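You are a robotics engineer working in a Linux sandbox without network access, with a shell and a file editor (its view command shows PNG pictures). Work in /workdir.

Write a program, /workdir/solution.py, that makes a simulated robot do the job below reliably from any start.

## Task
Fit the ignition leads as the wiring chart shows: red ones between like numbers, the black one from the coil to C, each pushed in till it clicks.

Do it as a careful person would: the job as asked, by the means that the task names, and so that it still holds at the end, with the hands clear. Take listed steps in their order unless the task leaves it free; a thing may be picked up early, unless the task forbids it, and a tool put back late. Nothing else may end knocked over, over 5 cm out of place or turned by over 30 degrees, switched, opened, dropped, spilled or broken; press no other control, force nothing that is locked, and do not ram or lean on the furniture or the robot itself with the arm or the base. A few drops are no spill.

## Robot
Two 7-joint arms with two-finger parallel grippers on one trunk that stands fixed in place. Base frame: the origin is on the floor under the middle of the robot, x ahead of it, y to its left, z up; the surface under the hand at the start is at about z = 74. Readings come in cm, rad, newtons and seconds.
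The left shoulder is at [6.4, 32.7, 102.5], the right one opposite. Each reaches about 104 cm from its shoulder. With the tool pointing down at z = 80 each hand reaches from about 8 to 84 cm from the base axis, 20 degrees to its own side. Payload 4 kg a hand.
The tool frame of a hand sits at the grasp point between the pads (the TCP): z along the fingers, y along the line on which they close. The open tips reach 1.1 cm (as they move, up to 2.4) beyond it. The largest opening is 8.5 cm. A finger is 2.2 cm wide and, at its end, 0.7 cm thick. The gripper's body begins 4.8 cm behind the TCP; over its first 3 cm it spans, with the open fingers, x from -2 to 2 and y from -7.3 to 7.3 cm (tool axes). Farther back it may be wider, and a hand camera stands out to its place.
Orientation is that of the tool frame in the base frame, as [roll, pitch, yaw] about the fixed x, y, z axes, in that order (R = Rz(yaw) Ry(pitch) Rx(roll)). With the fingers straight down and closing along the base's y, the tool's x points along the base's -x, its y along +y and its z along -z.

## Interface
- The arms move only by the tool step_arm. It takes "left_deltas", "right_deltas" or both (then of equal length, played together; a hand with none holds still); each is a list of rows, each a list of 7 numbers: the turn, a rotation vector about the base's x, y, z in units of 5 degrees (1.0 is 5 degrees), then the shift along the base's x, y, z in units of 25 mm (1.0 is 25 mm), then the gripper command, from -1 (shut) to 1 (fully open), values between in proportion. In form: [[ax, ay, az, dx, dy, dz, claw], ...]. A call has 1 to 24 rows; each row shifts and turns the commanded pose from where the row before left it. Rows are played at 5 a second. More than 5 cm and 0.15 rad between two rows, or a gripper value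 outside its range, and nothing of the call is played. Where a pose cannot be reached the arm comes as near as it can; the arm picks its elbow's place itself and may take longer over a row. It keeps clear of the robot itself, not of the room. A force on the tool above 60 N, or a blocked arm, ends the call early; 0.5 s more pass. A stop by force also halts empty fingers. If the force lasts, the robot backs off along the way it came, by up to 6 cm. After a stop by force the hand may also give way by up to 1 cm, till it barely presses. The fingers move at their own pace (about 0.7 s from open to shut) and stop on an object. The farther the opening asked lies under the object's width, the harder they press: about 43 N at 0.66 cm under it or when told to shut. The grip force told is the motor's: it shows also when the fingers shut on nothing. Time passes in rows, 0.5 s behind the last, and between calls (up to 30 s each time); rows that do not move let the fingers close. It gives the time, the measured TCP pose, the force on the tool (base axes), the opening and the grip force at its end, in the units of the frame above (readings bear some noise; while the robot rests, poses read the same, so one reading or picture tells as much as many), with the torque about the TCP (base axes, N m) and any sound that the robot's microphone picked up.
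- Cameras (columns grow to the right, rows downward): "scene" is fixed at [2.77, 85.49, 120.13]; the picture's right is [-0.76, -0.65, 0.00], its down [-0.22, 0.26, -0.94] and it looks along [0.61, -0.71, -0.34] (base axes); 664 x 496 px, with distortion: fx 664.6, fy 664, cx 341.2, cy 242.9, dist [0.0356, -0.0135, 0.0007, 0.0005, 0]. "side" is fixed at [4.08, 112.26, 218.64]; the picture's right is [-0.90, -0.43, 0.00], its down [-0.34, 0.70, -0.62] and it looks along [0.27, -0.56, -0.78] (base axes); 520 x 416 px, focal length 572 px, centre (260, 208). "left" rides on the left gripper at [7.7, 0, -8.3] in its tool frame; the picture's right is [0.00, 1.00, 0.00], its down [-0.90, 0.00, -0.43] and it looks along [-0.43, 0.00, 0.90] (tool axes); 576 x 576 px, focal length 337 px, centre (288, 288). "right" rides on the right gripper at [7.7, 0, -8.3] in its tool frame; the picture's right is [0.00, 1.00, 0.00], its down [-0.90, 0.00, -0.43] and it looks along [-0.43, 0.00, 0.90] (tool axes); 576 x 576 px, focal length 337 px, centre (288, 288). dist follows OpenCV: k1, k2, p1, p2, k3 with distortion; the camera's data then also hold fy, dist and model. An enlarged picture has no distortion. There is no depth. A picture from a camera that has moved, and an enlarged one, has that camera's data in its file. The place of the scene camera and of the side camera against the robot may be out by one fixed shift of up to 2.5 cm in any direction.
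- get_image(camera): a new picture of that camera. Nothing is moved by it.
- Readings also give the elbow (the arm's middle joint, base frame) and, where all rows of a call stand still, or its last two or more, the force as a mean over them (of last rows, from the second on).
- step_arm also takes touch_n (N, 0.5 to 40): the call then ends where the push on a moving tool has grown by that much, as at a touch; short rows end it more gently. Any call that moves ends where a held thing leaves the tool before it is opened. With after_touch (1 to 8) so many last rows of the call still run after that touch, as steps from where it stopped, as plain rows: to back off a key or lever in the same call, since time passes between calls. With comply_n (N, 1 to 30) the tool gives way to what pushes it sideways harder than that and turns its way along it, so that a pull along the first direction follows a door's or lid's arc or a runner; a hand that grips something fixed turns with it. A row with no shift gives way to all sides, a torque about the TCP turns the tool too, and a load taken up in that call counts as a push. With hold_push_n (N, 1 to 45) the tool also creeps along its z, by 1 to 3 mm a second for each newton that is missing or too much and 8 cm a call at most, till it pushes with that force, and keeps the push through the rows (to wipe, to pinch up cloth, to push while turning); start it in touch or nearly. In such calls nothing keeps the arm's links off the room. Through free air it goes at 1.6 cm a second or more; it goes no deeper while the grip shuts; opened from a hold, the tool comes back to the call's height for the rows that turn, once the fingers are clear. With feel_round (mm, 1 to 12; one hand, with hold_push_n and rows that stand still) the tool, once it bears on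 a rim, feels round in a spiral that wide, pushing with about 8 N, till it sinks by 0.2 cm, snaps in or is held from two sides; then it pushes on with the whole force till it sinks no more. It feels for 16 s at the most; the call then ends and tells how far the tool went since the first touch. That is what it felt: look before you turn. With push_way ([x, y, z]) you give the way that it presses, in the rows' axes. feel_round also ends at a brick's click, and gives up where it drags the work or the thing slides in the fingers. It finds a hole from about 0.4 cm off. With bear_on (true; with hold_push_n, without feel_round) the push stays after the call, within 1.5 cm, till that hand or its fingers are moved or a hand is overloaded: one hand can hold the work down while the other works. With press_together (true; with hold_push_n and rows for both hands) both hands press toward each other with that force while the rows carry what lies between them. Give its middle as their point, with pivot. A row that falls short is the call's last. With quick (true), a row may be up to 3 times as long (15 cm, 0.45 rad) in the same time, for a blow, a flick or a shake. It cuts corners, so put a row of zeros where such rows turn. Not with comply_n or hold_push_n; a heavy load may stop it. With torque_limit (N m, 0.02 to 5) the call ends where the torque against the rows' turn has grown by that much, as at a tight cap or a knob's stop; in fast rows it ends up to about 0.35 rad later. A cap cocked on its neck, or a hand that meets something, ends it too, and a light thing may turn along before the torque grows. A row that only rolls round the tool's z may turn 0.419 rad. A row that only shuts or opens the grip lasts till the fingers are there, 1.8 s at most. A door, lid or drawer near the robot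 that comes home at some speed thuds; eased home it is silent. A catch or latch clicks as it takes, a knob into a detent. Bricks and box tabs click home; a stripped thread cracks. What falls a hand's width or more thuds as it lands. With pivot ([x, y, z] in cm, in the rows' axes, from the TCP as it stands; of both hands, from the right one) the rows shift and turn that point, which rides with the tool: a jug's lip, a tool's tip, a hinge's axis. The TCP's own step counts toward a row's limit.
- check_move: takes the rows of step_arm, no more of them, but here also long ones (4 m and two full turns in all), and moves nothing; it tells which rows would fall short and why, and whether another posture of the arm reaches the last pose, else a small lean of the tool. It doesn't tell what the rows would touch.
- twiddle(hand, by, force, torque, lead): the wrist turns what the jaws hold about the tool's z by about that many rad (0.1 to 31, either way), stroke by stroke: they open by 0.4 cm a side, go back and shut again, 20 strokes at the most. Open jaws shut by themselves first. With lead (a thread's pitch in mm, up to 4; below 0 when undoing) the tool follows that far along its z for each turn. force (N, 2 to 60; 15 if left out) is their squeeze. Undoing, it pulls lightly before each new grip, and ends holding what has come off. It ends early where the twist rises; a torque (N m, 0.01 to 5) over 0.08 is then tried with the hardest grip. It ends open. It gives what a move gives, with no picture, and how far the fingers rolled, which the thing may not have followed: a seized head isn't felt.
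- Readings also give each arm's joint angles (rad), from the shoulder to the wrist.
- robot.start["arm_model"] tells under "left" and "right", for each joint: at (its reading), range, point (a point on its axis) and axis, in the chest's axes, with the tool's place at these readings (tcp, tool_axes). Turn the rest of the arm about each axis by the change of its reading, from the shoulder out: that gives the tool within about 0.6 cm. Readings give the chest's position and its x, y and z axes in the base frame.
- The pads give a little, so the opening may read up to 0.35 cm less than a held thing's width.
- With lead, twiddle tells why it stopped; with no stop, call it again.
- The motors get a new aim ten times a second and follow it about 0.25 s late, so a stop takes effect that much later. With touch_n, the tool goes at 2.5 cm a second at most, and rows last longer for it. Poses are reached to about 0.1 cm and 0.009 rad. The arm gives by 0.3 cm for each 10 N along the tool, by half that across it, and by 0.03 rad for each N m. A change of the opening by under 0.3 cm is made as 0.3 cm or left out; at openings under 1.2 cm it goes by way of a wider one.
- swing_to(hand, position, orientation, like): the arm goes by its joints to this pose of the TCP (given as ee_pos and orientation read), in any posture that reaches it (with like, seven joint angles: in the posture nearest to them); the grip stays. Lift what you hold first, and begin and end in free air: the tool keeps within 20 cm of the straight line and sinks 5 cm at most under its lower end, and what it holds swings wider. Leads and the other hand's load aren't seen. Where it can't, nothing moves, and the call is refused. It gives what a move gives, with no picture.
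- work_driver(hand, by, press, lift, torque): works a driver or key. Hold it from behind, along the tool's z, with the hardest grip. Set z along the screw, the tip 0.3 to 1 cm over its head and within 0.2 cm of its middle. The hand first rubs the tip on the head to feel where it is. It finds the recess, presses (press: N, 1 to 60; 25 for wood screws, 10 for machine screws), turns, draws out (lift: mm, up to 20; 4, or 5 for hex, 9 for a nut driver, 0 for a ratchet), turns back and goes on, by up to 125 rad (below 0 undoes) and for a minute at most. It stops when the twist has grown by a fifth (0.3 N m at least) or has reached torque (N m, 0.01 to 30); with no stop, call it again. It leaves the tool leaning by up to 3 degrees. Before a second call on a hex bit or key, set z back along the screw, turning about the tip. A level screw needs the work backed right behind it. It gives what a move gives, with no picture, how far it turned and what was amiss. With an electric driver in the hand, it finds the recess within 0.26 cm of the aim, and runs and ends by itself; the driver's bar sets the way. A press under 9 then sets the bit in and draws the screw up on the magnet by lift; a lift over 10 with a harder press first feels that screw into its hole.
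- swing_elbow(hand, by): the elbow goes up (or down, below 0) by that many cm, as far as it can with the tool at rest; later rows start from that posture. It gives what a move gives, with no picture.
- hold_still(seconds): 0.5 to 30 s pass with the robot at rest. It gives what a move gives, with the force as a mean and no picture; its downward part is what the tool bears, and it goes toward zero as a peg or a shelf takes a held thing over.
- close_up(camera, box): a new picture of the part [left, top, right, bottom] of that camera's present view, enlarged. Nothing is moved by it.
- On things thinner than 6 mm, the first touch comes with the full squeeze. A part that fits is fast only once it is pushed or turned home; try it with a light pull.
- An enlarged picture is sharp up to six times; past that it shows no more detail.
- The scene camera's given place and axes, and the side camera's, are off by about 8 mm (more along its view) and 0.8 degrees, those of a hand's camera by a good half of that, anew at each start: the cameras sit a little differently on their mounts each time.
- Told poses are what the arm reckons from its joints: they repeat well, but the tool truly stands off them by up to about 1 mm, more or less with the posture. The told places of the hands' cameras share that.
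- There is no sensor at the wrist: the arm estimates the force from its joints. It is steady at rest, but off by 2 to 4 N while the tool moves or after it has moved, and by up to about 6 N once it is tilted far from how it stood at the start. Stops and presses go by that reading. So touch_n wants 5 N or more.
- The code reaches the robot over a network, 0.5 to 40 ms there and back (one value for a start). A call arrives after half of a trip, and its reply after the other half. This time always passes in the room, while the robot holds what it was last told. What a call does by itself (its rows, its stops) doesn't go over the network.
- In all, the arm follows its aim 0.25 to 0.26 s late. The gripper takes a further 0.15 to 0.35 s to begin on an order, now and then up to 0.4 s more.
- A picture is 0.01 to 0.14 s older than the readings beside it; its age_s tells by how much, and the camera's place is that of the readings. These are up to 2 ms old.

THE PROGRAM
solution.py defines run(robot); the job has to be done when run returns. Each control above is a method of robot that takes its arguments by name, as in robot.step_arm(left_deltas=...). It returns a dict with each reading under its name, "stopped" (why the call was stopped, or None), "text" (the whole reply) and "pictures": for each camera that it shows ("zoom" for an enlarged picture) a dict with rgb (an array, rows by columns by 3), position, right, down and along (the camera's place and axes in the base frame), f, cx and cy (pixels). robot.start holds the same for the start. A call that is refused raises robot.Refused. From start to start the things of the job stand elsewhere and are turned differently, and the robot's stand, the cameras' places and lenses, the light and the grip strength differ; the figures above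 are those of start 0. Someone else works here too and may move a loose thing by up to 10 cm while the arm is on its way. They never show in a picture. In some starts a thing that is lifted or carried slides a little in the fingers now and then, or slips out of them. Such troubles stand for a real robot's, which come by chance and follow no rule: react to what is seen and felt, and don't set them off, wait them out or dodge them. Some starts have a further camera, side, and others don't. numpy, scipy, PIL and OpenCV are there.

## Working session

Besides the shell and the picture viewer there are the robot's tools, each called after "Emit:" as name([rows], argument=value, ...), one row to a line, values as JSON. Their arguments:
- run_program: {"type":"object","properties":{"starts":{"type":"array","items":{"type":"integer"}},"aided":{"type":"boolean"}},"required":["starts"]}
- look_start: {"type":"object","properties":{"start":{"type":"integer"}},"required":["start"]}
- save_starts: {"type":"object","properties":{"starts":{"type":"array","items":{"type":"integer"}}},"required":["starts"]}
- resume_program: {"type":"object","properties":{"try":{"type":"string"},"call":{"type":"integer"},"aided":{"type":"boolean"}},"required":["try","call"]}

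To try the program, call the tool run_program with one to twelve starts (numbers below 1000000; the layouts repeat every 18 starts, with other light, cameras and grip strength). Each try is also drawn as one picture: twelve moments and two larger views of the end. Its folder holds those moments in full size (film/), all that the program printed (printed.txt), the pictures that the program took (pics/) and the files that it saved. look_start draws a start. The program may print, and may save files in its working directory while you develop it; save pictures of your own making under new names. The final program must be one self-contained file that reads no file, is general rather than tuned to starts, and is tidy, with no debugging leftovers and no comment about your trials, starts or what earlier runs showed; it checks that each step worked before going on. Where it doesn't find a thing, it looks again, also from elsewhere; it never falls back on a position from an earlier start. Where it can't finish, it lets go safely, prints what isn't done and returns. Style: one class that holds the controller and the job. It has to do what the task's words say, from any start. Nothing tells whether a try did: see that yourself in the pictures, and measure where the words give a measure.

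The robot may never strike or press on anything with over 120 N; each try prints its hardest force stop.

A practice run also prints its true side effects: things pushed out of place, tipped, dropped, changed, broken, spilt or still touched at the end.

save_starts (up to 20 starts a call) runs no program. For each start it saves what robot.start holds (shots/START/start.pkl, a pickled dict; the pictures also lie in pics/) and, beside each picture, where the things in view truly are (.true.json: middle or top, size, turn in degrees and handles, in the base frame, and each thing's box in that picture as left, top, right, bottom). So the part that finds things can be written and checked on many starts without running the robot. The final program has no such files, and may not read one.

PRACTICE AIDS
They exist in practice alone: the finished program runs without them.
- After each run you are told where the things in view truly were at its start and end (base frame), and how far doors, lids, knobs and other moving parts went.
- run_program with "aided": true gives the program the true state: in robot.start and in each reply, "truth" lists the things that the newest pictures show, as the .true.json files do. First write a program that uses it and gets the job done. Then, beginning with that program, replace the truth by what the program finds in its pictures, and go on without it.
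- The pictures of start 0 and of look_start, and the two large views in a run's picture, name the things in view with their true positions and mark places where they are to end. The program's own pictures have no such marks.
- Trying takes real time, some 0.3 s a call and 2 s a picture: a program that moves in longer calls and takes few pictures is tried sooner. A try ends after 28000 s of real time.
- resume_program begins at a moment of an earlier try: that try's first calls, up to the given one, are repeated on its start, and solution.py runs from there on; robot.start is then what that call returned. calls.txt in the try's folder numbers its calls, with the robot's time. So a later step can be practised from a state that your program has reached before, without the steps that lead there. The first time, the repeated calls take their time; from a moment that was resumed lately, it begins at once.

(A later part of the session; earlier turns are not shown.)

```bash
cd /workdir && sed -n 520,1020p core.py
```

```text
    """The robot's controller and the job."""

    def __init__(self, robot):
        self.robot = robot
        self.state = robot.start
        self.opening = dict.fromkeys(HANDS, FULL_OPENING)
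        self.held = {}  # for each hand that holds a boot, that boot in the hand's frame
        self.wary = set()  # the hands that have reached down among fitted cables
        self.cramped = set()  # the hands whose arms have fallen short of a pose
        self.clicked = False
        self.mount = {hand: np.zeros(6) for hand in HANDS}
        self.tint = {hand: np.ones(3, np.float32) for hand in HANDS}
        self.camera = {}
        self.origin, self.axes = None, np.eye(3)
        self.wiring = []
        self.seated = set()  # the sockets in which a boot has clicked
        self.firm = set()  # those in which it was pushed once more, as far as it goes
        self.proven = set()  # those in which it was seen to be home at the end
        self.leads = []
        self.fitted_paths = []
        self.stray = None  # a lead that is plugged into the wrong socket of the head
        self.unplugged = set()
        self.misses = []  # the places where a boot could not be taken
        self.cleared = 0  # how many boots were moved aside for the lead that comes next

    # ------------------------------------------------------------ arms

    def pose(self, hand):
        turn = Rotation.from_euler("xyz", self.state[hand + "_orientation"]).as_matrix()
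        return np.array(self.state[hand + "_ee_pos"]), turn @ TOOL_TO_HAND

    def force(self, hand):
        return np.array(self.state[hand + "_contact_force"])

    def reaches(self, hand, point, margin=0.0):
        return 24.5 + margin < norm(point[:2] - SHOULDER[hand]) < 70.5 - margin

    def row(self, hand, shift=(0, 0, 0), turn=(0, 0, 0)):
        return np.r_[np.degrees(turn) / 5, np.divide(shift, 2.5), 2 * self.opening[hand] / FULL_OPENING - 1].tolist()

    def rows(self, goals, stride):
        """The rows that take the hands straight to their goals, at most stride cm at a time."""
        ways = {}
        for hand, (position, frame) in goals.items():
            here, turned = self.pose(hand)
            ways[hand] = position - here, Rotation.from_matrix(frame @ turned.T).as_rotvec()
        count = 1 + int(max(max(norm(shift) / stride, norm(turn) / 0.12) for shift, turn in ways.values()))
        return {hand: [self.row(hand, shift / count, turn / count)] * count for hand, (shift, turn) in ways.items()}

    def play(self, rows, **options):
        """Plays the rows, and notes clicks, boots that have left the fingers and arms that fall short."""
        for first in range(0, max(map(len, rows.values())), 24):
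            deltas = {hand + "_deltas": own[first:first + 24] for hand, own in rows.items()}
            self.state = self.robot.step_arm(**deltas, **options)
            sounds = [line for line in self.state["text"].splitlines() if line.startswith("heard")]
            self.clicked |= any("snap" in line or "click" in line for line in sounds)
            self.held = {hand: boot for hand, boot in self.held.items() if self.state[hand + "_width"] > 0.3}
            short = {hand for hand in rows if f"{hand} hand out of reach" in self.state["text"]}
            self.cramped |= short
            if self.state["stopped"] or short:
                break

    def move_both(self, goals, stride=3.5, **options):
        """Moves the hands to their goals; tells whether they got there."""
        held = len(self.held)
        for _ in range(1 if options else 2):
            self.play(self.rows(goals, stride), **options)
            if all(norm(self.pose(hand)[0] - position) < 0.5 and abs(self.pose(hand)[1] - frame).max() < 0.06
                   for hand, (position, frame) in goals.items()):
                return True
            if self.state["stopped"] or len(self.held) < held or max(norm(self.force(hand)) for hand in goals) > 20:
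                break
        return False

    def move(self, hand, position, frame=None, stride=3.5, **options):
        return self.move_both({hand: (position, self.pose(hand)[1] if frame is None else frame)}, stride, **options)

    def rise(self, hands, height, stride=3.5):
        """Raises those of the hands that are lower than this height over the sockets; empty ones upright."""
        goals = {}
        for hand in hands:
            position, frame = self.pose(hand)
            if position[2] < self.origin[2] + height - 0.5:
                upright = frame_along(heading(yaw_of(frame[:, 0])))
                goals[hand] = np.r_[position[:2], self.origin[2] + height], frame if hand in self.held else upright
        return not goals or self.move_both(goals, stride)

    def take_up_posture(self, hand):
        """Swings the arm into the posture in which it reaches the whole bench."""
        for x, y, height in ((42, 32, 36), (48, 40, 42), (38, 44, 36), (50, 28, 46)):
            with suppress(self.robot.Refused):
                self.state = self.robot.swing_to(hand=hand, position=[x, y * OUTWARD[hand], BENCH + height],
                                                 orientation=[np.pi, 0, np.pi], like=WORK_POSTURE)
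                self.cramped.discard(hand)
                return
        raise RuntimeError(f"the {hand} arm found no way into its working posture")

    def set_opening(self, hand, width):
        self.opening[hand] = width
        self.play({hand: [self.row(hand)] * 3})

    def make_room(self, hand, point):
        """Takes the other hand out of the way of this one's work at the point."""
        other = OTHER[hand]
        position, frame = self.pose(other)
        missing = (HANDS_APART if other in self.held else 25) - (position[1] - point[1]) * OUTWARD[other]
        if missing > 0.5:
            self.rise([other], CARRY_HEIGHT if other in self.held else 14)
            position = self.pose(other)[0] + [0, missing * OUTWARD[other], 0]
            self.move(other, position, frame if other in self.held else self.axes)

    # ------------------------------------------------------------ cameras

    def view_of(self, hand, picture):
        axes = Rotation.from_matrix(np.stack([picture[key] for key in ("right", "down", "along")], 1)).as_matrix()
        view = View(picture["rgb"] * self.tint[hand], np.array(picture["position"]), axes, picture["f"],
                    np.array([picture["cx"], picture["cy"]]) - 0.5)
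        return remounted(view, self.mount[hand])

    def look(self, hand, box):
        return self.view_of(hand, self.robot.close_up(camera=hand, box=box)["pictures"]["zoom"])

    def look_wide(self, hand):
        """The camera's whole view, at twice its usual detail."""
        tiles = [[self.look(hand, [u, v, u + 288, v + 288]) for u in (0, 288)] for v in (0, 288)]
        return tiles[0][0]._replace(rgb=np.vstack([np.hstack([tile.rgb for tile in row]) for row in tiles]))

    def look_at(self, hand, point, radius):
        """An enlarged view of what lies within radius of the point."""
        position, frame = self.pose(hand)
        camera, point = remounted(self.camera[hand], self.mount[hand]), (point - position) @ frame
        size = int(np.clip(2 * radius * camera.f / ((point - camera.eye) @ camera.axes[:, 2]), 64, 576))
        left, top = np.clip(project(camera, point) - size / 2, 0, 576 - size).astype(int).tolist()
        return self.look(hand, [left, top, left + size, top + size])

    def balanced(self, hand, view):
        """Sets the camera's colours by the bench's wood, and gives the view in them."""
        bench = self.origin + grid(np.arange(-26, -2), np.arange(-55, 25), [-SOCKET_HEIGHT]) @ self.axes.T
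        gain = WOOD_RGB / np.nanmedian(sample(view.rgb, project(view, bench), np.nan), 0)
        self.tint[hand] = self.tint[hand] * gain
        return view._replace(rgb=view.rgb * gain)

    # ------------------------------------------------------------ finding the board

    def at_board(self, x, y, z=0.0):
        return self.origin + self.axes @ [x, y, z]

    def in_board(self, points):
        return (points - self.origin) @ self.axes

    def rest_level(self):
        """The height of the axis of a boot that lies on the bench."""
        return self.origin[2] - SOCKET_HEIGHT + BOOT_RADIUS

    def find_board(self):
        """Takes up the working posture, calibrates the hand cameras and finds the board roughly."""
        for hand in HANDS:
            self.take_up_posture(hand)
        pictures = {hand: [] for hand in HANDS}
        for places in (((42, 32), (54, 16), (48, 24)), ((58, 36), (36, 14))):
            for x, y in places:
                self.move_both({hand: (np.array([x, y * OUTWARD[hand], BENCH + 36]), np.eye(3)) for hand in HANDS})
                for hand in HANDS:
                    pictures[hand].append(self.robot.get_image(camera=hand)["pictures"][hand])
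            for hand in HANDS:
                self.mount[hand] = np.zeros(6)
                views = [self.view_of(hand, picture) for picture in pictures[hand]]
                blend = views[-1]._replace(rgb=np.mean([view.rgb for view in views], 0))
                self.camera[hand] = seen_from(blend, *self.pose(hand))
                self.mount[hand] = mount_error(seen_from(self.camera[hand], np.zeros(3), TOOL_TO_HAND))
            green = np.concatenate([green_points(self.view_of(hand, picture))
                                    for hand in HANDS for picture in pictures[hand]])
            if len(green) > 500:
                self.axes = min((frame_along(heading(yaw)) for yaw in np.radians(np.arange(-40, 40.1, 0.5))),
                                key=lambda axes: np.ptp(np.percentile(green @ axes[:, 0], [0.3, 99.7])))
                low, high = np.percentile(green @ self.axes, [0.3, 99.7], axis=0)
                by_right, by_left = low[1] - BOARD_RIGHT, high[1] - BOARD_LEFT
                if abs(by_right - by_left) < 3:
                    self.origin = self.axes @ [low[0], (by_right + by_left) / 2, BENCH + SOCKET_HEIGHT]
                    return
        raise RuntimeError("the engine board was not found")

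    def measure_sockets(self):
        """Places the board exactly from its sockets' mouths, and reads their labels."""
        sights, labels = [], {}
        for count, (back, height) in enumerate(((12, 28), (5.5, 14), (8.5, 20)), 1):
            groups = {"left": DISTRIBUTOR, "right": HEAD}
            middles = {hand: np.mean([socket.y for socket in group]) for hand, group in groups.items()}
            self.move_both({hand: (self.at_board(-back, y, height), self.axes) for hand, y in middles.items()})
            for hand, group in groups.items():
                view = self.look_at(hand, self.at_board(0, middles[hand]), 4 + group[0].y - middles[hand])
                for socket in group:
                    hole, clarity = find_hole(view, self.at_board(0, socket.y), self.axes[:, 1],
                                              socket.shape.hole_radius, (1.3, 2.2))
                    if clarity > 0.7:
                        sights.append((hand, self.pose(hand), socket, unit(hole - view.eye) @ view.axes))
                        labels[socket] = label_of(view, hole, self.axes, socket.part)
            if count > 1 and len(labels) == len(DISTRIBUTOR + HEAD) and self.read_labels(labels):
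                self.fit_board(sights)
                return
        raise RuntimeError("the sockets and their labels could not be made out")

    def fit_board(self, sights):
        """Fits the board's pose to the rays to its sockets, with each camera's turn about the pads."""
        pivot = np.array([1.1, 0, -1.1])
        cameras = {hand: remounted(self.camera[hand], self.mount[hand]) for hand in HANDS}

        def turned(guess):
            turns = dict(zip(HANDS, Rotation.from_rotvec(guess[4:].reshape(2, 3)).as_matrix()))
            return {hand: (pivot + turn @ (cameras[hand].eye - pivot), turn @ cameras[hand].axes)
                    for hand, turn in turns.items()}

        def residuals(guess):
            mounts, side = turned(guess), heading(guess[3] + np.pi / 2)
            misses = [unit((guess[:3] + socket.y * side - position) @ frame - mounts[hand][0]) @ mounts[hand][1] - ray
                      for hand, (position, frame), socket, ray in sights]
            return np.r_[soften(np.ravel(misses) / 0.003), guess[4:] / 0.006,
                         3 * soften((guess[2] - BENCH - SOCKET_HEIGHT) / 0.1)]

        best = least_squares(residuals, np.r_[self.origin, yaw_of(self.axes[:, 0]), np.zeros(6)],
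                             x_scale=[1] * 3 + [0.03] * 7).x
        self.origin, self.axes = best[:3], frame_along(heading(best[3]))
        for hand, (eye, axes) in turned(best).items():
            told = self.camera[hand]
            self.mount[hand] = np.r_[(eye - told.eye) @ told.axes, Rotation.from_matrix(told.axes.T @ axes).as_rotvec()]

    def read_labels(self, labels):
        """Pairs the sockets with like labels; the distributor's odd one is C. Tells if that is clear."""
        match = np.array([[label_match(labels[tower], labels[plug]) for plug in HEAD] for tower in DISTRIBUTOR])
        towers, plugs = linear_sum_assignment(-match)
        if match[towers, plugs].min() < 0.7:
            return False
        self.wiring = [(DISTRIBUTOR[i], HEAD[j]) for i, j in zip(towers, plugs)]
        self.wiring += [(COIL, tower) for i, tower in enumerate(DISTRIBUTOR) if i not in towers]
        return True

    # ------------------------------------------------------------ finding the leads

    def colour_for(self, socket):
        return BLACK if any(COIL in pair and socket in pair for pair in self.wiring) else RED

    def plugged(self, socket):
        """A boot as it sits in the socket."""
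        return Boot(socket.shape, self.colour_for(socket), self.at_board(0, socket.y), self.axes[:, 0])

    def plug_points(self, sockets):
        """Points along what stands out of these sockets when their boots are in."""
        boots = [self.plugged(socket) for socket in sockets]
        return np.reshape([np.linspace(tail_of(boot), boot.at, 8) for boot in boots], (-1, 3))

    def loop_between(self, pair):
        """About where a lead runs once it is in these sockets."""
        start, end = (tail_of(self.plugged(socket)) for socket in pair)
        angle = np.linspace(0, np.pi, 120)[:, None]
        bulge = (20 - norm(start - end)) / 24
        loops = [(start + end) / 2 + (start - end) / 2 * np.cos(angle) * (1 + bulge * np.sin(angle) ** 2)
                 - depth * np.sin(angle) * self.axes[:, 0] for depth in np.arange(6, 20, 0.25)]
        length = CABLE_LENGTH[self.colour_for(pair[0])]
        return min(loops, key=lambda loop: abs(norm(np.diff(loop, axis=0)).sum() + 0.6 - length))

    def stand_back(self, vantage):
        """Takes both hands high over the bench; an arm that has lost its posture takes it up anew."""
        back, side, spread = ((17, -16, 17), (12, -4, 22), (23, -28, 20), (20, -8, 13), (10, -30, 14))[vantage % 5]
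< truncated lines 264-266 >
        self.opening = dict.fromkeys(HANDS, PICK_OPENING)
        goals = {hand: self.at_board(-back, side + spread * OUTWARD[hand], 34) for hand in HANDS}
        goals = {hand: (np.maximum(goal, [32, -np.inf, 0]), self.axes) for hand, goal in goals.items()}
        self.move_both(goals, 4.5)
        for hand in HANDS:
            flipped = self.state[hand + "_joint angles"][5] * WORK_POSTURE[5] < 0
            if (flipped or hand in self.cramped) and self.in_board(self.pose(hand)[0])[2] > 12:
                self.take_up_posture(hand)
                self.move_both(goals, 4.5)

    def survey(self, vantage):
        """Looks over the bench: which boots are still seated, and where the unfinished leads lie."""
        self.stand_back(vantage)
        views = [self.balanced(hand, self.look_wide(hand)) for hand in HANDS]
        rubber = [materials(view)[BLACK] for view in views]
        self.seated = {socket for socket in self.seated
                       if any(sample(dark, project(view, self.plug_points([socket])[1:5])).mean() > 0.4
                              for view, dark in zip(views, rubber))}
        boots = self.loose_boots(views)
        self.leads = [lead for colour in (BLACK, RED) for lead in self.pair_up(views, boots, colour)]
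        if vantage >= 2:
            self.add_hidden(views, boots)
        self.follow_fitted(views, boots)

    def loose_boots(self, views):
        """The boots that lie on the bench, the clearest first."""
        engine = self.origin + grid([0.5, BOARD_DEPTH], [BOARD_RIGHT + 1, BOARD_LEFT - 1], [-4, 3]) @ self.axes.T
        gripper = np.r_[grid([-1.2, 1.2], [-2.9, 2.9], [-2.3]), grid([-1.5, 1.5], [-7, 7], [4])]
        found = []
        for hand, view in zip(HANDS, views):
            position, frame = self.pose(hand)
            solids = [engine, position + gripper @ frame.T]
            solids += [(self.plug_points([socket])[:, None] + circle(8)).reshape(-1, 3) for socket in self.seated]
            free = np.ones(view.rgb.shape[:2], np.float32)
            for solid in solids:
                cv2.fillConvexPoly(free, cv2.convexHull(project(view, solid).astype(np.int32)), 0)
            found += spot_boots(view, self.rest_level(), lambda points: (sample(free, project(view, points)) > 0.5)
                                & (abs(self.in_board(points)[:, 0] + 9) < 27))
        return [boot for score, boot in distinct(found) if score > 0.22]

    def pair_up(self, views, boots, colour):
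        """The unfinished leads of one colour, found by following their cables from boot to boot."""
        pairs = [pair for pair in self.unfinished() if self.colour_for(pair[0]) == colour]
        boots = [boot for boot in boots if boot.colour == colour]
        if colour == BLACK:
            wanted = sum(socket not in self.seated for pair in pairs for socket in pair)
            boots = sorted(boots[:wanted], key=lambda boot: -self.in_board(boot.at)[1])
        ends = [], []
        for i, side in enumerate(ends):
            for pair in pairs:
                fitting = [k for k, boot in enumerate(boots) if boot.shape == pair[i].shape]
                if pair[i] in self.seated:
                    side.append((self.plugged(pair[i]), pair))
                elif fitting:
                    side.append((boots.pop(fitting[0]), None))
        if not all(ends):
            return []

        costs, options = np.full((len(ends[0]), len(ends[1])), 200.0), {}
        for i, (start, start_pair) in enumerate(ends[0]):
            cables = follow(views, start, [end for end, _ in ends[1]], 2.5 if start_pair else 1.8)
            for j, ((end, end_pair), cable) in enumerate(zip(ends[1], cables)):
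                if cable.path is None or start_pair and end_pair or cable.cost > 30 and len(pairs) > 1:
                    continue
                options[i, j] = cable, [start, end], start_pair or end_pair
                known = any(norm(start.at - lead.boots[0].at) + norm(end.at - lead.boots[1].at) < 2.5
                            for lead in self.leads)
                costs[i, j] = cable.cost + (0 if known else min(strain(start, end), 9))
        return [lead_along(views, *options[match]) for match in zip(*linear_sum_assignment(costs)) if match in options]

    def add_hidden(self, views, loose):
        """Adds the leads that show only one of their boots, by following their cables from that one."""
        starts = [(self.plugged(socket), pair) for pair in self.unfinished() for socket in self.seated & set(pair)]
        for boot, pair in starts + [(boot, None) for boot in loose]:
            known = [each for lead in self.leads for each in lead.boots]
            pairs = [each for each in self.unfinished() if self.colour_for(each[0]) == boot.colour]
            if (sum(each.colour == boot.colour for each in known) >= 2 * len(pairs)
                    or any(norm(each.at - boot.at) < 1 for each in known)):
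                continue
            cable = follow(views, boot, known + [self.plugged(socket) for socket in self.seated])[-1]
            if cable.cost < 20:
                hidden = int(pair[0] in self.seated if pair else boot.shape == SHORT)
                shape, way = pairs[0][hidden].shape, unit(cable.path[-1] - cable.path[-9])
                at = np.r_[cable.path[-1, :2], self.rest_level()] + shape.body * way
                order = slice(None, None, 1 if hidden else -1)
                self.leads.append(lead_along(views, cable._replace(path=cable.path[order]),
                                             [boot, Boot(shape, boot.colour, at, way)][order], pair))

    def follow_fitted(self, views, loose):
        """Notes where the finished leads run, and checks that each joins its two sockets."""
        self.fitted_paths, self.stray = [], None
        for pair in filter(self.seated.issuperset, self.wiring):
            boots = [self.plugged(socket) for socket in pair]
            cable = follow(views, boots[0], boots[1:], 3)[0]
            self.fitted_paths.append(in_space(views, cable, boots) if cable.cost < 20 else self.loop_between(pair))
            if cable.cost > 12 and COIL not in pair and pair[1] not in self.unplugged:
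                self.stray = self.stray or self.stray_lead(views, pair, loose)

    def stray_lead(self, views, pair, loose):
        """The lead in the pair's head socket, if both of the pair's boots clearly lead elsewhere."""
        boots = loose + [self.plugged(socket) for socket in self.seated - set(pair)]
        for here, there in (pair, pair[::-1]):
            partners = [boot for boot in boots if boot.colour == RED and boot.shape == there.shape]
            clear = [(cable, boot) for cable, boot in zip(follow(views, self.plugged(here), partners), partners)
                     if cable.cost < 7]
            if not clear:
                return None
        cable, partner = min(clear, key=lambda item: item[0].cost)
        return lead_along(views, cable._replace(path=cable.path[::-1]), [partner, self.plugged(pair[1])], pair)

    # ------------------------------------------------------------ planning

    def obstacles(self, lead, coming=()):
        """Points of the other leads, and of seated boots and the engine, once the coming pairs are wired."""
        others = [other for other in self.leads if other is not lead]
        paths = [points_of(other) for other in others] + self.fitted_paths
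        paths += [spine_of(boot) + flank * np.cross(UP, boot.way)
                  for other in others for boot in other.boots for flank in (-0.6, 0.6)]
        paths += [self.loop_between(pair) for pair in coming]
        engine = grid(np.arange(1, BOARD_DEPTH, 2), np.linspace(BOARD_RIGHT, BOARD_LEFT, 30), [0])
        return (np.concatenate(paths + [np.empty((0, 3))]),
                np.r_[self.plug_points(self.seated.union(*coming)), self.origin + engine @ self.axes.T])

    def plan(self):
        """The leads in order, with their sockets: upper ones first, and so that none covers another."""
        leads, pairs = self.leads, self.unfinished()
        under = np.array([[10 * lies_under(lead, other) for other in leads] for lead in leads])
        urgency = [3 if lead.sockets else 0.2 * (lead.boots[0].colour == BLACK) for lead in leads]
        cover, travel, fits = np.zeros((3, len(pairs), len(leads)))
        for k, pair in enumerate(pairs):
            loop, plugs = self.loop_between(pair), self.plug_points(pair)
            for i, lead in enumerate(leads):
                cover[k, i] = (3 * sum(crowding(waist_of(boot), boot.way, loop, plugs) for boot in lead.boots)
                               + (clearance(loop, lead.path) < 0.6))
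                travel[k, i] = sum(norm(boot.at - self.plugged(socket).at) ** 2 / 2000
                                   for boot, socket in zip(lead.boots, pair))
                fits[k, i] = (lead.boots[0].colour == self.colour_for(pair[0])
                              and lead.sockets == (pair if self.seated & set(pair) else None))

        def cost(steps):
            return (sum(travel[k, i] + turn * urgency[i] for turn, (i, k) in enumerate(steps))
                    + sum(under[i, j] + cover[k, j] for (i, k), (j, _) in combinations(steps, 2)))

        shares = [share for share in permutations(range(len(pairs)), len(leads))
                  if fits[share, range(len(leads))].all()]
        best = min((steps for share in shares for steps in permutations(enumerate(share))), key=cost, default=[])
        return [(leads[i], pairs[k]) for i, k in best]

    def free_spot(self, lead, end, near, hands, coming=()):
        """A place near a point to lay one end of the lead where the hands can take it, and its cost."""
        cables, fixtures = self.obstacles(lead, coming)
        loose = np.concatenate([np.empty((0, 3))] + [points_of(other) for other in self.leads if other is not lead])
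        boot, partner, bend = lead.boots[end], lead.boots[1 - end], lead.path[-60 if end else 60]
        bridges = [path for path in self.fitted_paths if clearance(path, lead.path) < 0.6]
        best, lowest = boot, np.inf
        for x, y in grid(np.arange(-22, -4, 1.0), np.arange(-62, 34, 1.0)):
            at = self.at_board(x, y, BOOT_RADIUS - SOCKET_HEIGHT)
            aside = (at - partner.at) @ self.axes[:, 1] * (-1 if end else 1)
            span = norm(at - partner.at) - 0.65 * CABLE_LENGTH[boot.colour]
            effort = norm((at - near)[:2]) + 2 * (max(0, 7 - aside) + max(0, span) + max(0, -16 - x))
            if effort < lowest and all(self.reaches(hand, at, 2.5) for hand in hands):
                effort += 15 * sum(clearance(np.linspace(boot.at, at), path) < 0.6 for path in bridges)
                for yaw in (0, -0.4, 0.4, -0.8, 0.8):
                    spot = boot._replace(at=at, way=self.axes @ heading(yaw))
                    leg = np.r_[spine_of(spot), np.linspace(tail_of(spot), bend, 20)[:14]]
                    cost = (effort + 2 * norm(spot.way - boot.way) + abs(yaw)
                            + 4 * max(0, 3.3 - clearance(spine_of(spot), cables))
                            + 10 * (clearance(leg, loose) < 0.6)
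                            + 20 * crowding(waist_of(spot), spot.way, cables, fixtures))
                    if cost < lowest:
                        best, lowest = spot, cost
        return best, lowest

    # ------------------------------------------------------------ handling boots

    def grip_pose(self, boot):
        """The hand's pose round a lying boot; one that points backward is taken the other way round."""
        way = boot.way if boot.way[0] > -0.2 else -boot.way
        pitch = np.arcsin(way[2])
        frame = frame_along(heading(yaw_of(way), np.clip(pitch - np.clip(pitch, -0.12, 0.08), -0.35, 0.3)))
        return waist_of(boot) + GRIP_ABOVE * frame[:, 2], frame

    def inspect(self, hand, boot):
        """The boot as two close views show it, or None if it is no longer about there."""
        views, sightings = [], []
        for offset in ([-1, 5 * OUTWARD[hand], 13], [0, 0, 9]):
            position, frame = self.grip_pose(boot)
            self.move(hand, position + frame @ offset, frame)
            view = self.look_at(hand, boot.at - boot.way, 7.5)
            alike = [(score - 0.15 * norm(seen.at - boot.at), seen)
                     for score, seen in spot_boots(view, boot.at[2], lambda points: norm(points - boot.at) < 6)
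                     if seen[:2] == boot[:2] and seen.way @ boot.way > 0.6 and norm(seen.at - boot.at) < 3.5]
            views.append(view)
            if alike:
                boot = max(alike, key=lambda item: item[0])[1]
                sightings.append((view.eye, unit(boot.at - view.eye)))
        if not sightings:
            return None

        lying, quality = fit_boot(views, boot, [1, 1, 0.015, 0.3, 0.02])
        if len(sightings) == 2:
            planes = [(eye, np.eye(3) - np.outer(ray, ray)) for eye, ray in sightings]
            at = np.linalg.solve(sum(plane for _, plane in planes), sum(plane @ eye for eye, plane in planes))
            if quality < 0.8 and -1 < at[2] - boot.at[2] < 6:
                fits = [fit_boot(views, boot._replace(at=start, way=way), [1, 1, 1, 0.3, 0.3])
                        for start in (at, boot.at + UP) for way in heading(yaw_of(boot.way), [-0.4, 0, 0.4])]
                raised, better = max(fits, key=lambda fit: fit[1])
                if better > quality + 0.1 and waist_of(raised)[2] > boot.at[2] + 0.3:
                    lying, quality = raised, better
        return lying if quality > 0.3 else None

    def mind_cables(self, hand, point):
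        """Notes if the hand is about to reach down near a cable that is fast at both ends."""
        if any(clearance(point[None], path) < 6 for path in self.fitted_paths):
            self.wary.add(hand)

    def come_over(self, hand, position, frame, obstacles):
        """Brings the fingers to just over a grasp; from the side, if a cable has to be eased away."""
        offsets = np.concatenate([radius * circle(12) for radius in (0, 1.5, 3, 4.5)])
        neighbour = self.pose(OTHER[hand])[0]
        offset = min(offsets, key=lambda each: crowding(position + each, frame[:, 0], *obstacles) + 0.12 * norm(each)
                     + ramp(norm((position + each - neighbour)[:2]), 14.5, 13))
        above = position + HOVER * UP
        if not self.move(hand, above + offset + 5.5 * UP, frame):
            return False
        self.mind_cables(hand, position)
        for goal in (above + offset, above)[:1 + offset.any()]:
            self.move(hand, goal, frame, 1.5, touch_n=12)
        return norm(self.pose(hand)[0] - above) < 0.5

    def straddle(self, hand, position, frame, obstacles):
        """Lowers the fingers round a boot; where other leads are in their way, slides them in along it."""
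        def cost(start):
            return crowding(start, frame[:, 0], *obstacles) + 0.12 * norm(start - position)
```

```bash
cd /workdir && sed -n 1020,1513p core.py
```

```text
        starts = [position + along * heading(yaw_of(frame[:, 0])) for along in (-5, -3.5, -2, 2, 3.5, 5)]
        starts = [position] + [start for start in starts if self.in_board(start)[0] < -3]
        for start in sorted(starts, key=cost)[:3]:
            if norm((start - self.pose(hand)[0])[:2]) > 1.2:
                self.move(hand, np.r_[self.pose(hand)[0][:2], position[2] + HOVER], frame)
                self.move(hand, start + HOVER * UP, frame, 1.5, touch_n=12)
            self.move(hand, start, frame, 0.5, touch_n=9)
            if norm(self.pose(hand)[0] - start) < 0.5:
                if start is not position:
                    self.move(hand, position, frame, 0.5, touch_n=12)
                return norm(self.pose(hand)[0] - position) < 0.7
        return False

    def cover_of(self, hand, cables):
        """How far ahead of the grasp a cable first crosses the held boot, or None.

        A cable that hides the backs of the pads runs behind the fingers, and only seems to cross it.
        """
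        boot = self.held[hand]
        position, frame = self.pose(hand)
        view = seen_from(self.look_at(hand, position + frame @ waist_of(boot), 7), position, frame)
        red = materials(view)[RED]
        front = np.linspace(waist_of(boot), tip_of(boot) - 0.4 * boot.way, 16)
        pads = [grid([-1.1], [side], np.arange(-2.2, 1.5, 0.1)) for side in (-1.1, 1.1)]
        if not all(sample(red, project(view, pad)).max() > 0.9 for pad in pads):
            cables = np.r_[cables, position + front[sample(red, project(view, front)) > 0.9] @ frame.T]
        along, across, _ = ((cables - position) @ frame_along(heading(yaw_of(frame @ boot.way)))).T
        return min(along[(abs(across) < 1) & (along > -0.5) & (along < abs(tip_of(boot)[0]) + 1)], default=None)

    def draw_clear(self, hand, cables):
        """Draws the held boot back along the bench from under other cables; tells whether it is free."""
        boot = self.held[hand]
        for _ in range(2):
            cover = self.cover_of(hand, cables)
            if cover is None:
                return True
            position, frame = self.pose(hand)
            way = heading(yaw_of(frame @ boot.way))
            goal = position - (abs(tip_of(boot)[0]) + 1.2 - cover) * way + 0.2 * UP
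            if not self.move(hand, goal, frame, 1, touch_n=10):
                self.move(hand, self.pose(hand)[0] + 0.8 * way, frame, 0.4)
            if hand not in self.held:
                return False
            cables = np.empty((0, 3))
        return self.cover_of(hand, cables) is None

    def grasp(self, hand, boot, obstacles):
        """Takes a boot that lies on the bench; tells whether the hand holds it."""
        boot = self.inspect(hand, boot)
        if boot is None or not self.come_over(hand, *self.grip_pose(boot), obstacles):
            return False
        boot, quality = fit_boot([self.look_at(hand, boot.at - boot.way, 5)], boot, [1, 1, 0.01, 0.3, 0.01])
        return quality > 0.3 and self.straddle(hand, *self.grip_pose(boot), obstacles) and self.clamp(hand, boot)

    def clamp(self, hand, boot):
        """Shuts the fingers on the boot between them; tells whether they hold it."""
        opening = self.opening[hand]
        self.set_opening(hand, 0)
        if not 1.2 < self.state[hand + "_width"] < 2.1:
            self.set_opening(hand, opening)
            return False
        position, frame = self.pose(hand)
        self.held[hand] = boot._replace(at=(boot.at - position) @ frame * [1, 0, 1],
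                                        way=unit(boot.way @ frame * [1, 0, 1]))
        return True

    def pick(self, hand, lead, end):
        """Takes one end of the lead; tells whether the hand holds it."""
        self.opening[hand] = PICK_OPENING
        self.rise([hand], 11)
        obstacles = self.obstacles(lead)
        if self.grasp(hand, lead.boots[end], obstacles) and self.draw_clear(hand, obstacles[0]):
            return True
        self.misses.append(lead.boots[end].at)
        self.let_go(hand, PICK_OPENING, waist_of(lead.boots[end]))
        return False

    def tow(self, lead, end, attempt):
        """Draws an end that can't be taken out into the open, by the nearest free piece of its cable."""
        boot, path = lead.boots[end], lead.path[::-1 if end else 1]
        cables, fixtures = self.obstacles(lead)
        ways = unit(path[:-6] - path[6:])

        def cost(i):
            others = np.r_[cables, path[i + 35:]]
            return 4 * crowding(path[i], ways[i - 3], others, fixtures) + abs(i - 10 - 6 * attempt) / 30

        i = min(range(10, len(path) // 2, 2), key=cost)
        hand = min(HANDS, key=lambda each: abs(norm(path[i, :2] - SHOULDER[each]) - 50))
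        frame = self.grip_pose(boot._replace(way=heading(yaw_of(ways[i - 3]))))[1]
        position = np.r_[path[i, :2], max(self.rest_level() + GRIP_ABOVE - 0.15, path[i, 2] + 0.8)]
        goal = self.in_board(position + unit((path[i] - boot.at) * [1, 1, 0]) * np.clip(i / 5, 4, 9))
        goal[0] = max(goal[0], -24)
        self.opening[hand] = PICK_OPENING
        self.make_room(hand, position)
        self.move(hand, position + 13 * UP, frame)
        if self.come_over(hand, position, frame, (cables, fixtures)):
            self.move(hand, position, frame, 0.5, touch_n=8)
            self.set_opening(hand, 0)
            if 0.25 < self.state[hand + "_width"] < 0.9:
                self.mind_cables(hand, self.at_board(*goal))
                self.move(hand, position + 0.5 * UP)
                self.move(hand, self.at_board(*goal) + 0.5 * UP, frame, 1, touch_n=7)
        self.let_go(hand, PICK_OPENING, position)

    def let_go(self, hand, opening, came_from=None):
        """Opens the fingers and takes the hand up, first easing off toward where it came from."""
        self.held.pop(hand, None)
        self.set_opening(hand, opening)
        position, frame = self.pose(hand)
        position = position + 3 * frame[:, 2]
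        self.move(hand, position, stride=1)
        if hand in self.wary:
            if came_from is not None:
                self.move(hand, position + np.clip(came_from - position, -3, 3) * [1, 1, 0], stride=1, touch_n=12)
            self.come_free(hand)
        self.rise([hand], 11)

    def come_free(self, hand):
        """Takes the hand up from among fitted cables. One that clings to a pad drops off as they open."""
        x, y, z = self.in_board(self.pose(hand)[0])
        for spot in (x, x, min(x + 6, -1), x - 4):
            self.move(hand, self.at_board(spot, y, max(z, 5.5)), stride=1, touch_n=15)
            self.set_opening(hand, FULL_OPENING if self.opening[hand] < FULL_OPENING else RELEASE_OPENING)
            if self.move(hand, self.at_board(spot, y, 17), stride=1, touch_n=10):
                break
        self.wary.discard(hand)

    def carry(self, goals, height=CARRY_HEIGHT):
        """Lifts held boots and takes them level to these places, round the ends of the board."""
        self.rise(goals, height, 1.5)
        corners = {}
        for hand in goals:
            position, frame = self.pose(hand)
            ahead = self.in_board(position)[0] + 6
            if ahead > 2:
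                corners[hand] = position - ahead * self.axes[:, 0], frame
        level = {hand: (np.r_[position[:2], self.pose(hand)[0][2]], frame) for hand, (position, frame) in goals.items()}
        for leg in (corners, level):
            if leg and self.held.keys() >= goals.keys():
                self.move_both(leg, 2)

    def lay_down(self, hand, lead, spot):
        """Lays the held boot at the spot, turned as near to its way as the wrist allows."""
        here, turned = self.pose(hand)
        position, frame = self.grip_pose(spot)
        if self.held[hand].way[0] < 0:
            frame = frame_along(heading(1.6 if turned[1, 0] > 0 else -1.6))
        gap = clearance(np.linspace(here, position), np.concatenate(self.obstacles(lead)))
        self.make_room(hand, position)
        self.mind_cables(hand, position)
        self.carry({hand: (position, frame)}, CARRY_HEIGHT if gap < 2.5 else 0)
        if hand in self.held:
            self.move(hand, np.r_[self.pose(hand)[0][:2], position[2] + 0.05], stride=1, touch_n=12)
        self.let_go(hand, LAY_OPENING)

    def check_grip(self, hand, view):
        """Measures how the boot sits in the fingers; tells whether it can enter a socket like that."""
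        view = seen_from(view, *self.pose(hand))
        boot = self.held[hand]

        def visible(points):
            return (abs(points[:, 1]) < 0.68) | (points[:, 0] < -1.5)

        best, quality = fit_boot([view], boot, [0.3, 0.03, 0.06, 0.01, 0.1], visible)
        if quality < 0.7:
            shade = cv2.GaussianBlur(np.log(view.rgb + 30), (0, 0), 1.5)
            shifts = grid(np.arange(-1.5, 1.5, 0.08), [0], np.arange(-0.8, 0.9, 0.16))
            starts = []
            for pitch in np.radians(np.arange(-40, 46, 5)):
                way = heading(0, pitch)
                turned = boot._replace(at=GRIP_BEHIND[boot.shape] * way - GRIP_ABOVE * UP, way=way)
                points, normals = outline(view, turned)
                points = placed(turned, points)
                pixels, normals = project(view, points[visible(points)] + shifts[:, None]), normals[visible(points)]
                steps = norm(sample(shade, pixels + 4 * normals) - sample(shade, pixels - 4 * normals))
                scores = np.minimum(steps, 0.5).mean(1)
                starts.append((scores.max(), turned._replace(at=turned.at + shifts[np.argmax(scores)])))
            slid = fit_boot([view], max(starts, key=lambda start: start[0])[1], [1, 0.03, 1, 0.01, 0.5], visible)
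            if slid[1] > quality + 0.05:
                best, quality = slid
        self.held[hand] = best
        return quality > 0.5 and abs(best.way[2]) < 0.45 and tip_of(best)[0] > 1.7

    def aim(self, hand, tip):
        """The hand's pose that has the held boot's tip at this point, pointing into the board."""
        boot = self.held[hand]
        pitch = np.arcsin(boot.way[2])
        frame = self.axes @ frame_along(heading(0, np.clip(pitch, -0.025, 0.025) - pitch))
        return tip - frame @ tip_of(boot), frame

    def line_up(self, hand, socket):
        """Brings the held boot in front of the socket; gives the mouth as seen from there, or None."""
        ahead, hole = self.axes[:, 0], self.at_board(0, socket.y)
        for _ in range(3):
            position, frame = self.aim(hand, hole - 2 * ahead)
            if not self.move(hand, position, frame, 1, touch_n=15) or hand not in self.held:
                return None
            view = self.look_at(hand, position + frame @ [0.9, 0, -GRIP_ABOVE], 4.8)
            if not self.check_grip(hand, view):
                return None
            wanted, turned = self.aim(hand, hole - 2 * ahead)
            if norm(wanted - position) < 0.5 and abs(turned - frame).max() < 0.05:
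                seen, clarity = find_hole(view, hole, self.axes[:, 1], socket.shape.hole_radius, (0.6, 0.8))
                if clarity < 0.6:
                    return hole
                ray = unit(seen - view.eye)
                return view.eye + ray * ((hole - view.eye) @ ray)
        return None

    def has_entered(self, hand, hole):
        """Whether the hand holds a boot whose tip is well past the rim of this hole."""
        position, frame = self.pose(hand)
        return hand in self.held and (position + frame @ tip_of(self.held[hand]) - hole) @ self.axes[:, 0] > 0.55

    def push(self, hand, hole):
        """Pushes the boot in, giving way to side forces, till it clicks; tells whether it did."""
        ahead, boot = self.axes[:, 0], self.held[hand]
        start, resting = self.pose(hand)[0], self.force(hand)
        ordered = np.zeros(3)
        self.clicked = False
        for _ in range(30):
            position, frame = self.pose(hand)
            room = min((hole + height * UP - position) @ frame[:, 0] for height in (-1, 2.5))
            force = self.force(hand) - resting
            limit = HARDEST_PUSH if well_held(boot) and self.has_entered(hand, hole) else 24
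            if self.clicked or hand not in self.held or -force @ ahead > limit or room < 1:
                break
            aside = np.clip(ordered @ self.axes + 0.012 * force @ self.axes, -0.4, 0.4) - ordered @ self.axes
            step = self.axes @ [0.25, aside[1], aside[2]]
            self.play({hand: [self.row(hand, step)]})
            ordered += step
            if self.state["stopped"]:
                return self.clicked
        self.play({hand: [self.row(hand, (self.pose(hand)[0] - start - ordered) / 2)] * 2})
        return self.clicked

    def take_anew(self, hand, socket, hole):
        """Leaves a boot that has entered the socket there and takes it squarely; tells if it did."""
        if not self.has_entered(hand, hole):
            return False
        self.let_go(hand, RELEASE_OPENING)
        boot = self.boot_in(hand, socket)
        return boot is not None and self.take_from(hand, socket, boot)

    def plug(self, hand, socket):
        """Puts the held boot into the socket and lets go; tells whether it is seated."""
        ahead = self.axes[:, 0]
        if hand not in self.held:
            return False
        self.make_room(hand, self.at_board(0, socket.y))
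        self.carry({hand: self.aim(hand, self.at_board(-2, socket.y))})
        for correction in (0, 0.22, -0.22):
            hole = self.line_up(hand, socket) if hand in self.held else None
            if hole is None:
                break
            for gap in (0.7, 0.2):
                if hand in self.held:
                    self.move(hand, *self.aim(hand, hole - gap * ahead + correction * UP), 0.5)
            clicked = hand in self.held and self.push(hand, hole)
            if clicked or self.take_anew(hand, socket, hole) and self.push(hand, hole):
                self.seated.add(socket)
                self.let_go(hand, RELEASE_OPENING)
                return True
            if hand in self.held:
                self.move(hand, self.pose(hand)[0] - 2.2 * ahead, stride=0.4)
            if hand not in self.held:
                self.let_go(hand, RELEASE_OPENING)
                self.check_seat(hand, socket, self.boot_in(hand, socket))
                return socket in self.seated
        self.rise([hand], CARRY_HEIGHT, 1.5)
        return False

    # ------------------------------------------------------------ boots that are in sockets

    def boot_in(self, hand, socket):
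        """The boot in this socket as a close view from above shows it, or None."""
        self.make_room(hand, self.at_board(0, socket.y))
        self.move(hand, self.at_board(-1.7, socket.y, 11), self.axes)
        seated = self.plugged(socket)
        view = self.look_at(hand, waist_of(seated) - seated.way, 5)
        fits = []
        for offset in grid(-np.arange(0, socket.shape.nose, 0.4), [-0.28, 0, 0.28], [0]):
            boot = seated._replace(at=seated.at + self.axes @ offset)
            fits.append(fit_boot([view], boot, [1, 0.1, 0.02, 0.05, 0.02],
                                 lambda points: (points - tail_of(boot)) @ boot.way < 1.6))
        boot, quality = max(fits, key=lambda fit: fit[1])
        return boot if quality > 0.6 else None

    def take_from(self, hand, socket, boot):
        """Takes hold of a boot that sits in the socket; tells whether the hand has it."""
        position = waist_of(boot) + GRIP_ABOVE * UP
        self.opening[hand] = RELEASE_OPENING if socket in DISTRIBUTOR else PICK_OPENING
        self.move(hand, position + 5 * UP, self.axes, 1.5)
        return self.move(hand, position, self.axes, 0.5, touch_n=12) and self.clamp(hand, boot)

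    def check_seat(self, hand, socket, boot, flush=0.0):
        """Tells whether the boot seen in the socket is home; one that stands out or is hidden is pushed in."""
        allowed = 0.35 if socket in self.firm else 0.16
        home, clicked = boot is not None and flush - self.in_board(boot.at)[0] < allowed, False
        if not home and (boot or socket in self.seated):
            if self.take_from(hand, socket, boot or self.plugged(socket)):
                clicked = self.push(hand, self.at_board(0, socket.y))
                home = boot is None and not clicked
                self.firm.add(socket)
            self.let_go(hand, RELEASE_OPENING)
        if home or clicked:
            self.seated.add(socket)
        return home

    def check_seats(self):
        """Looks closely at all the boots, and judges each one's depth against its neighbours'."""
        self.proven = set()
        for hand in HANDS:
            boots = {socket: self.boot_in(hand, socket) for socket in SOCKETS if self.hand_for(socket) == hand}
            depths = [self.in_board(boot.at)[0] for boot in boots.values() if boot]
            flush = np.clip(np.median(depths + [0]), -0.15, 0.15)
            self.proven |= {socket for socket, boot in boots.items() if self.check_seat(hand, socket, boot, flush)}

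    def unplug(self, lead):
        """Pulls the lead's long boot off the head and lays it on the bench."""
        socket = lead.sockets[1]
        hand = self.hand_for(socket)
        self.unplugged.add(socket)
        if self.take_from(hand, socket, self.boot_in(hand, socket) or lead.boots[1]):
            self.move(hand, self.pose(hand)[0] - 5 * self.axes[:, 0], stride=0.25)
        if hand in self.held and self.in_board(self.pose(hand)[0])[0] < -5:
            self.seated.discard(socket)
            self.lay_down(hand, lead, self.free_spot(lead, 1, self.pose(hand)[0], [hand], [lead.sockets])[0])
        else:
            self.let_go(hand, PICK_OPENING)

    # ------------------------------------------------------------ the job

    def hand_for(self, socket):
        hand = "right" if socket.part == "head" else "left"
        return hand if self.reaches(hand, self.at_board(-1.5, socket.y), -1.5) else OTHER[hand]

    def shift(self, lead, end, spot):
        """Lays one end of the lead at another spot."""
        points = lead.boots[end].at, spot.at
        hand = min(HANDS, key=lambda each: max(abs(norm(point[:2] - SHOULDER[each]) - 48) for point in points))
        self.make_room(hand, points[0])
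        if self.pick(hand, lead, end):
            self.lay_down(hand, lead, spot)

    def unhook(self, lead):
        """Where another lead lies across this one, lifts an end off a crossing; tells if it did."""
        options = []
        for other in self.leads:
            if lies_under(lead, other) > 0.6:
                for point, under in crossings(lead, other):
                    upper = other if under > 0.5 else lead
                    i = np.argmin(norm(upper.path - point))
                    options += [(length, upper, end) for end, length in enumerate((i, len(upper.path) - i))
                                if not upper.sockets or upper.sockets[end] not in self.seated]
        if not options or self.cleared >= 3:
            return False
        _, upper, end = min(options, key=lambda option: option[0])
        spot, _ = self.free_spot(upper, end, upper.boots[end].at, [])
        if norm(spot.at - upper.boots[end].at) < 1.5:
            return False
        self.cleared += 1
        self.shift(upper, end, spot)
        return True

    def clear_way(self, plan):
        """Moves a boot from where the next lead will run, if there is need and room; tells if it did."""
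        pair = plan[0][1]
        for turn, (lead, sockets) in enumerate(plan[1:], 1):
            for end, boot in enumerate(lead.boots):
                before = crowding(waist_of(boot), boot.way, *self.obstacles(lead))
                threat = crowding(waist_of(boot), boot.way, self.loop_between(pair), self.plug_points(pair))
                if sockets[end] not in self.seated and self.cleared < 3 and before < 0.7 < threat:
                    spot, cost = self.free_spot(lead, end, boot.at, [self.hand_for(sockets[end])],
                                                [coming for _, coming in plan[:turn]])
                    if cost < 10:
                        self.cleared += 1
                        self.shift(lead, end, spot)
                        return True
        return False

    def bring_out(self, lead, pair):
        """Moves a loose end that its hand can't take as it lies; tells whether there was one."""
        for end, (boot, socket) in enumerate(zip(lead.boots, pair)):
            if socket in self.seated:
                continue
            hand = self.hand_for(socket)
            misses = sum(norm(place - boot.at) < 2 for place in self.misses)
            if (misses + (crowding(waist_of(boot), boot.way, *self.obstacles(lead)) > 1.7)) % 2:
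                self.misses.append(boot.at)
                self.tow(lead, end, misses)
                return True
            if boot.way[0] < -0.1 or not self.reaches(hand, waist_of(boot)):
                hands = [hand] if self.reaches(hand, waist_of(boot)) else HANDS
                self.shift(lead, end, self.free_spot(lead, end, boot.at, hands)[0])
                return True
        return False

    def take_both(self, lead):
        """Takes a boot in each hand; the first draws its end aside to make room for the second."""
        ease = [crowding(waist_of(boot), boot.way, *self.obstacles(lead)) + 0.3 * boot.way[1] * OUTWARD[hand]
                for hand, boot in zip(HANDS, lead.boots)]
        end = int(np.argmax(ease))
        first, second = HANDS[end], HANDS[1 - end]
        self.make_room(first, lead.boots[end].at)
        if not self.pick(first, lead, end):
            return
        position, frame = self.pose(first)
        x, y, _ = (position - waist_of(lead.boots[1 - end])) @ self.axes
        missing = np.sqrt(max(HANDS_APART ** 2 - x ** 2, 14 ** 2)) - y * OUTWARD[first]
        if missing > 0:
            self.rise([first], 4.5, 1.2)
            back = np.clip(self.in_board(position)[0] + 6, 0, 2)
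            self.move(first, self.pose(first)[0] + self.axes @ [-back, missing * OUTWARD[first], 0], frame, 1.5)
        if first in self.held:
            self.pick(second, lead, 1 - end)

    def fit(self, lead, pair):
        """Plugs both ends of the lead where each hand can take one, else one end."""
        ends = [end for end in (0, 1) if pair[end] not in self.seated]
        hands = tuple(self.hand_for(socket) for socket in pair)
        if len(ends) == 2 and hands == HANDS and (lead.boots[0].at - lead.boots[1].at) @ self.axes[:, 1] > 2:
            self.take_both(lead)
            ready = len(self.held) == 2
            if ready:
                middle, half = (pair[0].y + pair[1].y) / 2, max(pair[0].y - pair[1].y, HANDS_APART) / 2
                goals = {hand: self.aim(hand, self.at_board(-2, middle + half * OUTWARD[hand])) for hand in HANDS}
                self.carry(goals)
                arrived = all(norm((self.pose(hand)[0] - goals[hand][0])[:2]) < 6 for hand in self.held)
                ready = len(self.held) == 2 or arrived
        else:
            end = max(ends, key=lambda each: norm(self.plugged(pair[each]).at - lead.boots[1 - each].at))
            self.make_room(hands[end], lead.boots[end].at)
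            ends, ready = [end], self.pick(hands[end], lead, end)

        for end in ends:
            if ready and self.plug(hands[end], pair[end]):
                lead.boots[end] = self.plugged(pair[end])
                self.cleared = 0
        for end in ends:
            if hands[end] in self.held:
                self.lay_down(hands[end], lead, self.free_spot(lead, end, lead.boots[end].at, [hands[end]])[0])

    def unfinished(self):
        return [pair for pair in self.wiring if not self.seated.issuperset(pair)]

    def advance(self, vantage):
        """Looks over the bench and takes the next step; tells whether it saw enough for one."""
        self.survey(vantage)
        if self.stray:
            self.unplug(self.stray)
        elif not self.unfinished():
            self.check_seats()
        else:
            plan = self.plan() if len(self.leads) == len(self.unfinished()) or self.leads and vantage >= 2 else []
            if not plan:
                return False
            lead, pair = plan[0]
            if not (self.unhook(lead) or self.bring_out(lead, pair) or self.clear_way(plan)):
                self.fit(lead, pair)
        return True

    def withdraw(self):
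        """Sets down whatever is still held, and takes the hands clear."""
        for hand in list(self.held):
            self.move(hand, np.r_[self.pose(hand)[0][:2], self.rest_level() + GRIP_ABOVE], stride=1, touch_n=8)
            self.let_go(hand, PICK_OPENING)
        if self.origin is not None:
            self.rise(HANDS, 22)

    def run(self):
        fruitless = 0
        for _ in range(50):
            try:
                if not self.wiring:
                    self.find_board()
                    self.measure_sockets()
                fruitless = 0 if self.advance(fruitless) else fruitless + 1
            except (RuntimeError, ValueError, self.robot.Refused) as trouble:
                print("Starting the step anew:", trouble)
                self.withdraw()
                fruitless += 1
            if self.proven.issuperset(SOCKETS) or fruitless > 11:
                break
        self.withdraw()
        for socket in SOCKETS:
            if socket not in (self.proven or self.seated):
                print(f"Not done: no boot is home in the {socket.part} socket at y = {socket.y:+.0f} cm on the board.")


def run(robot):
    LeadFitter(robot).run()
```

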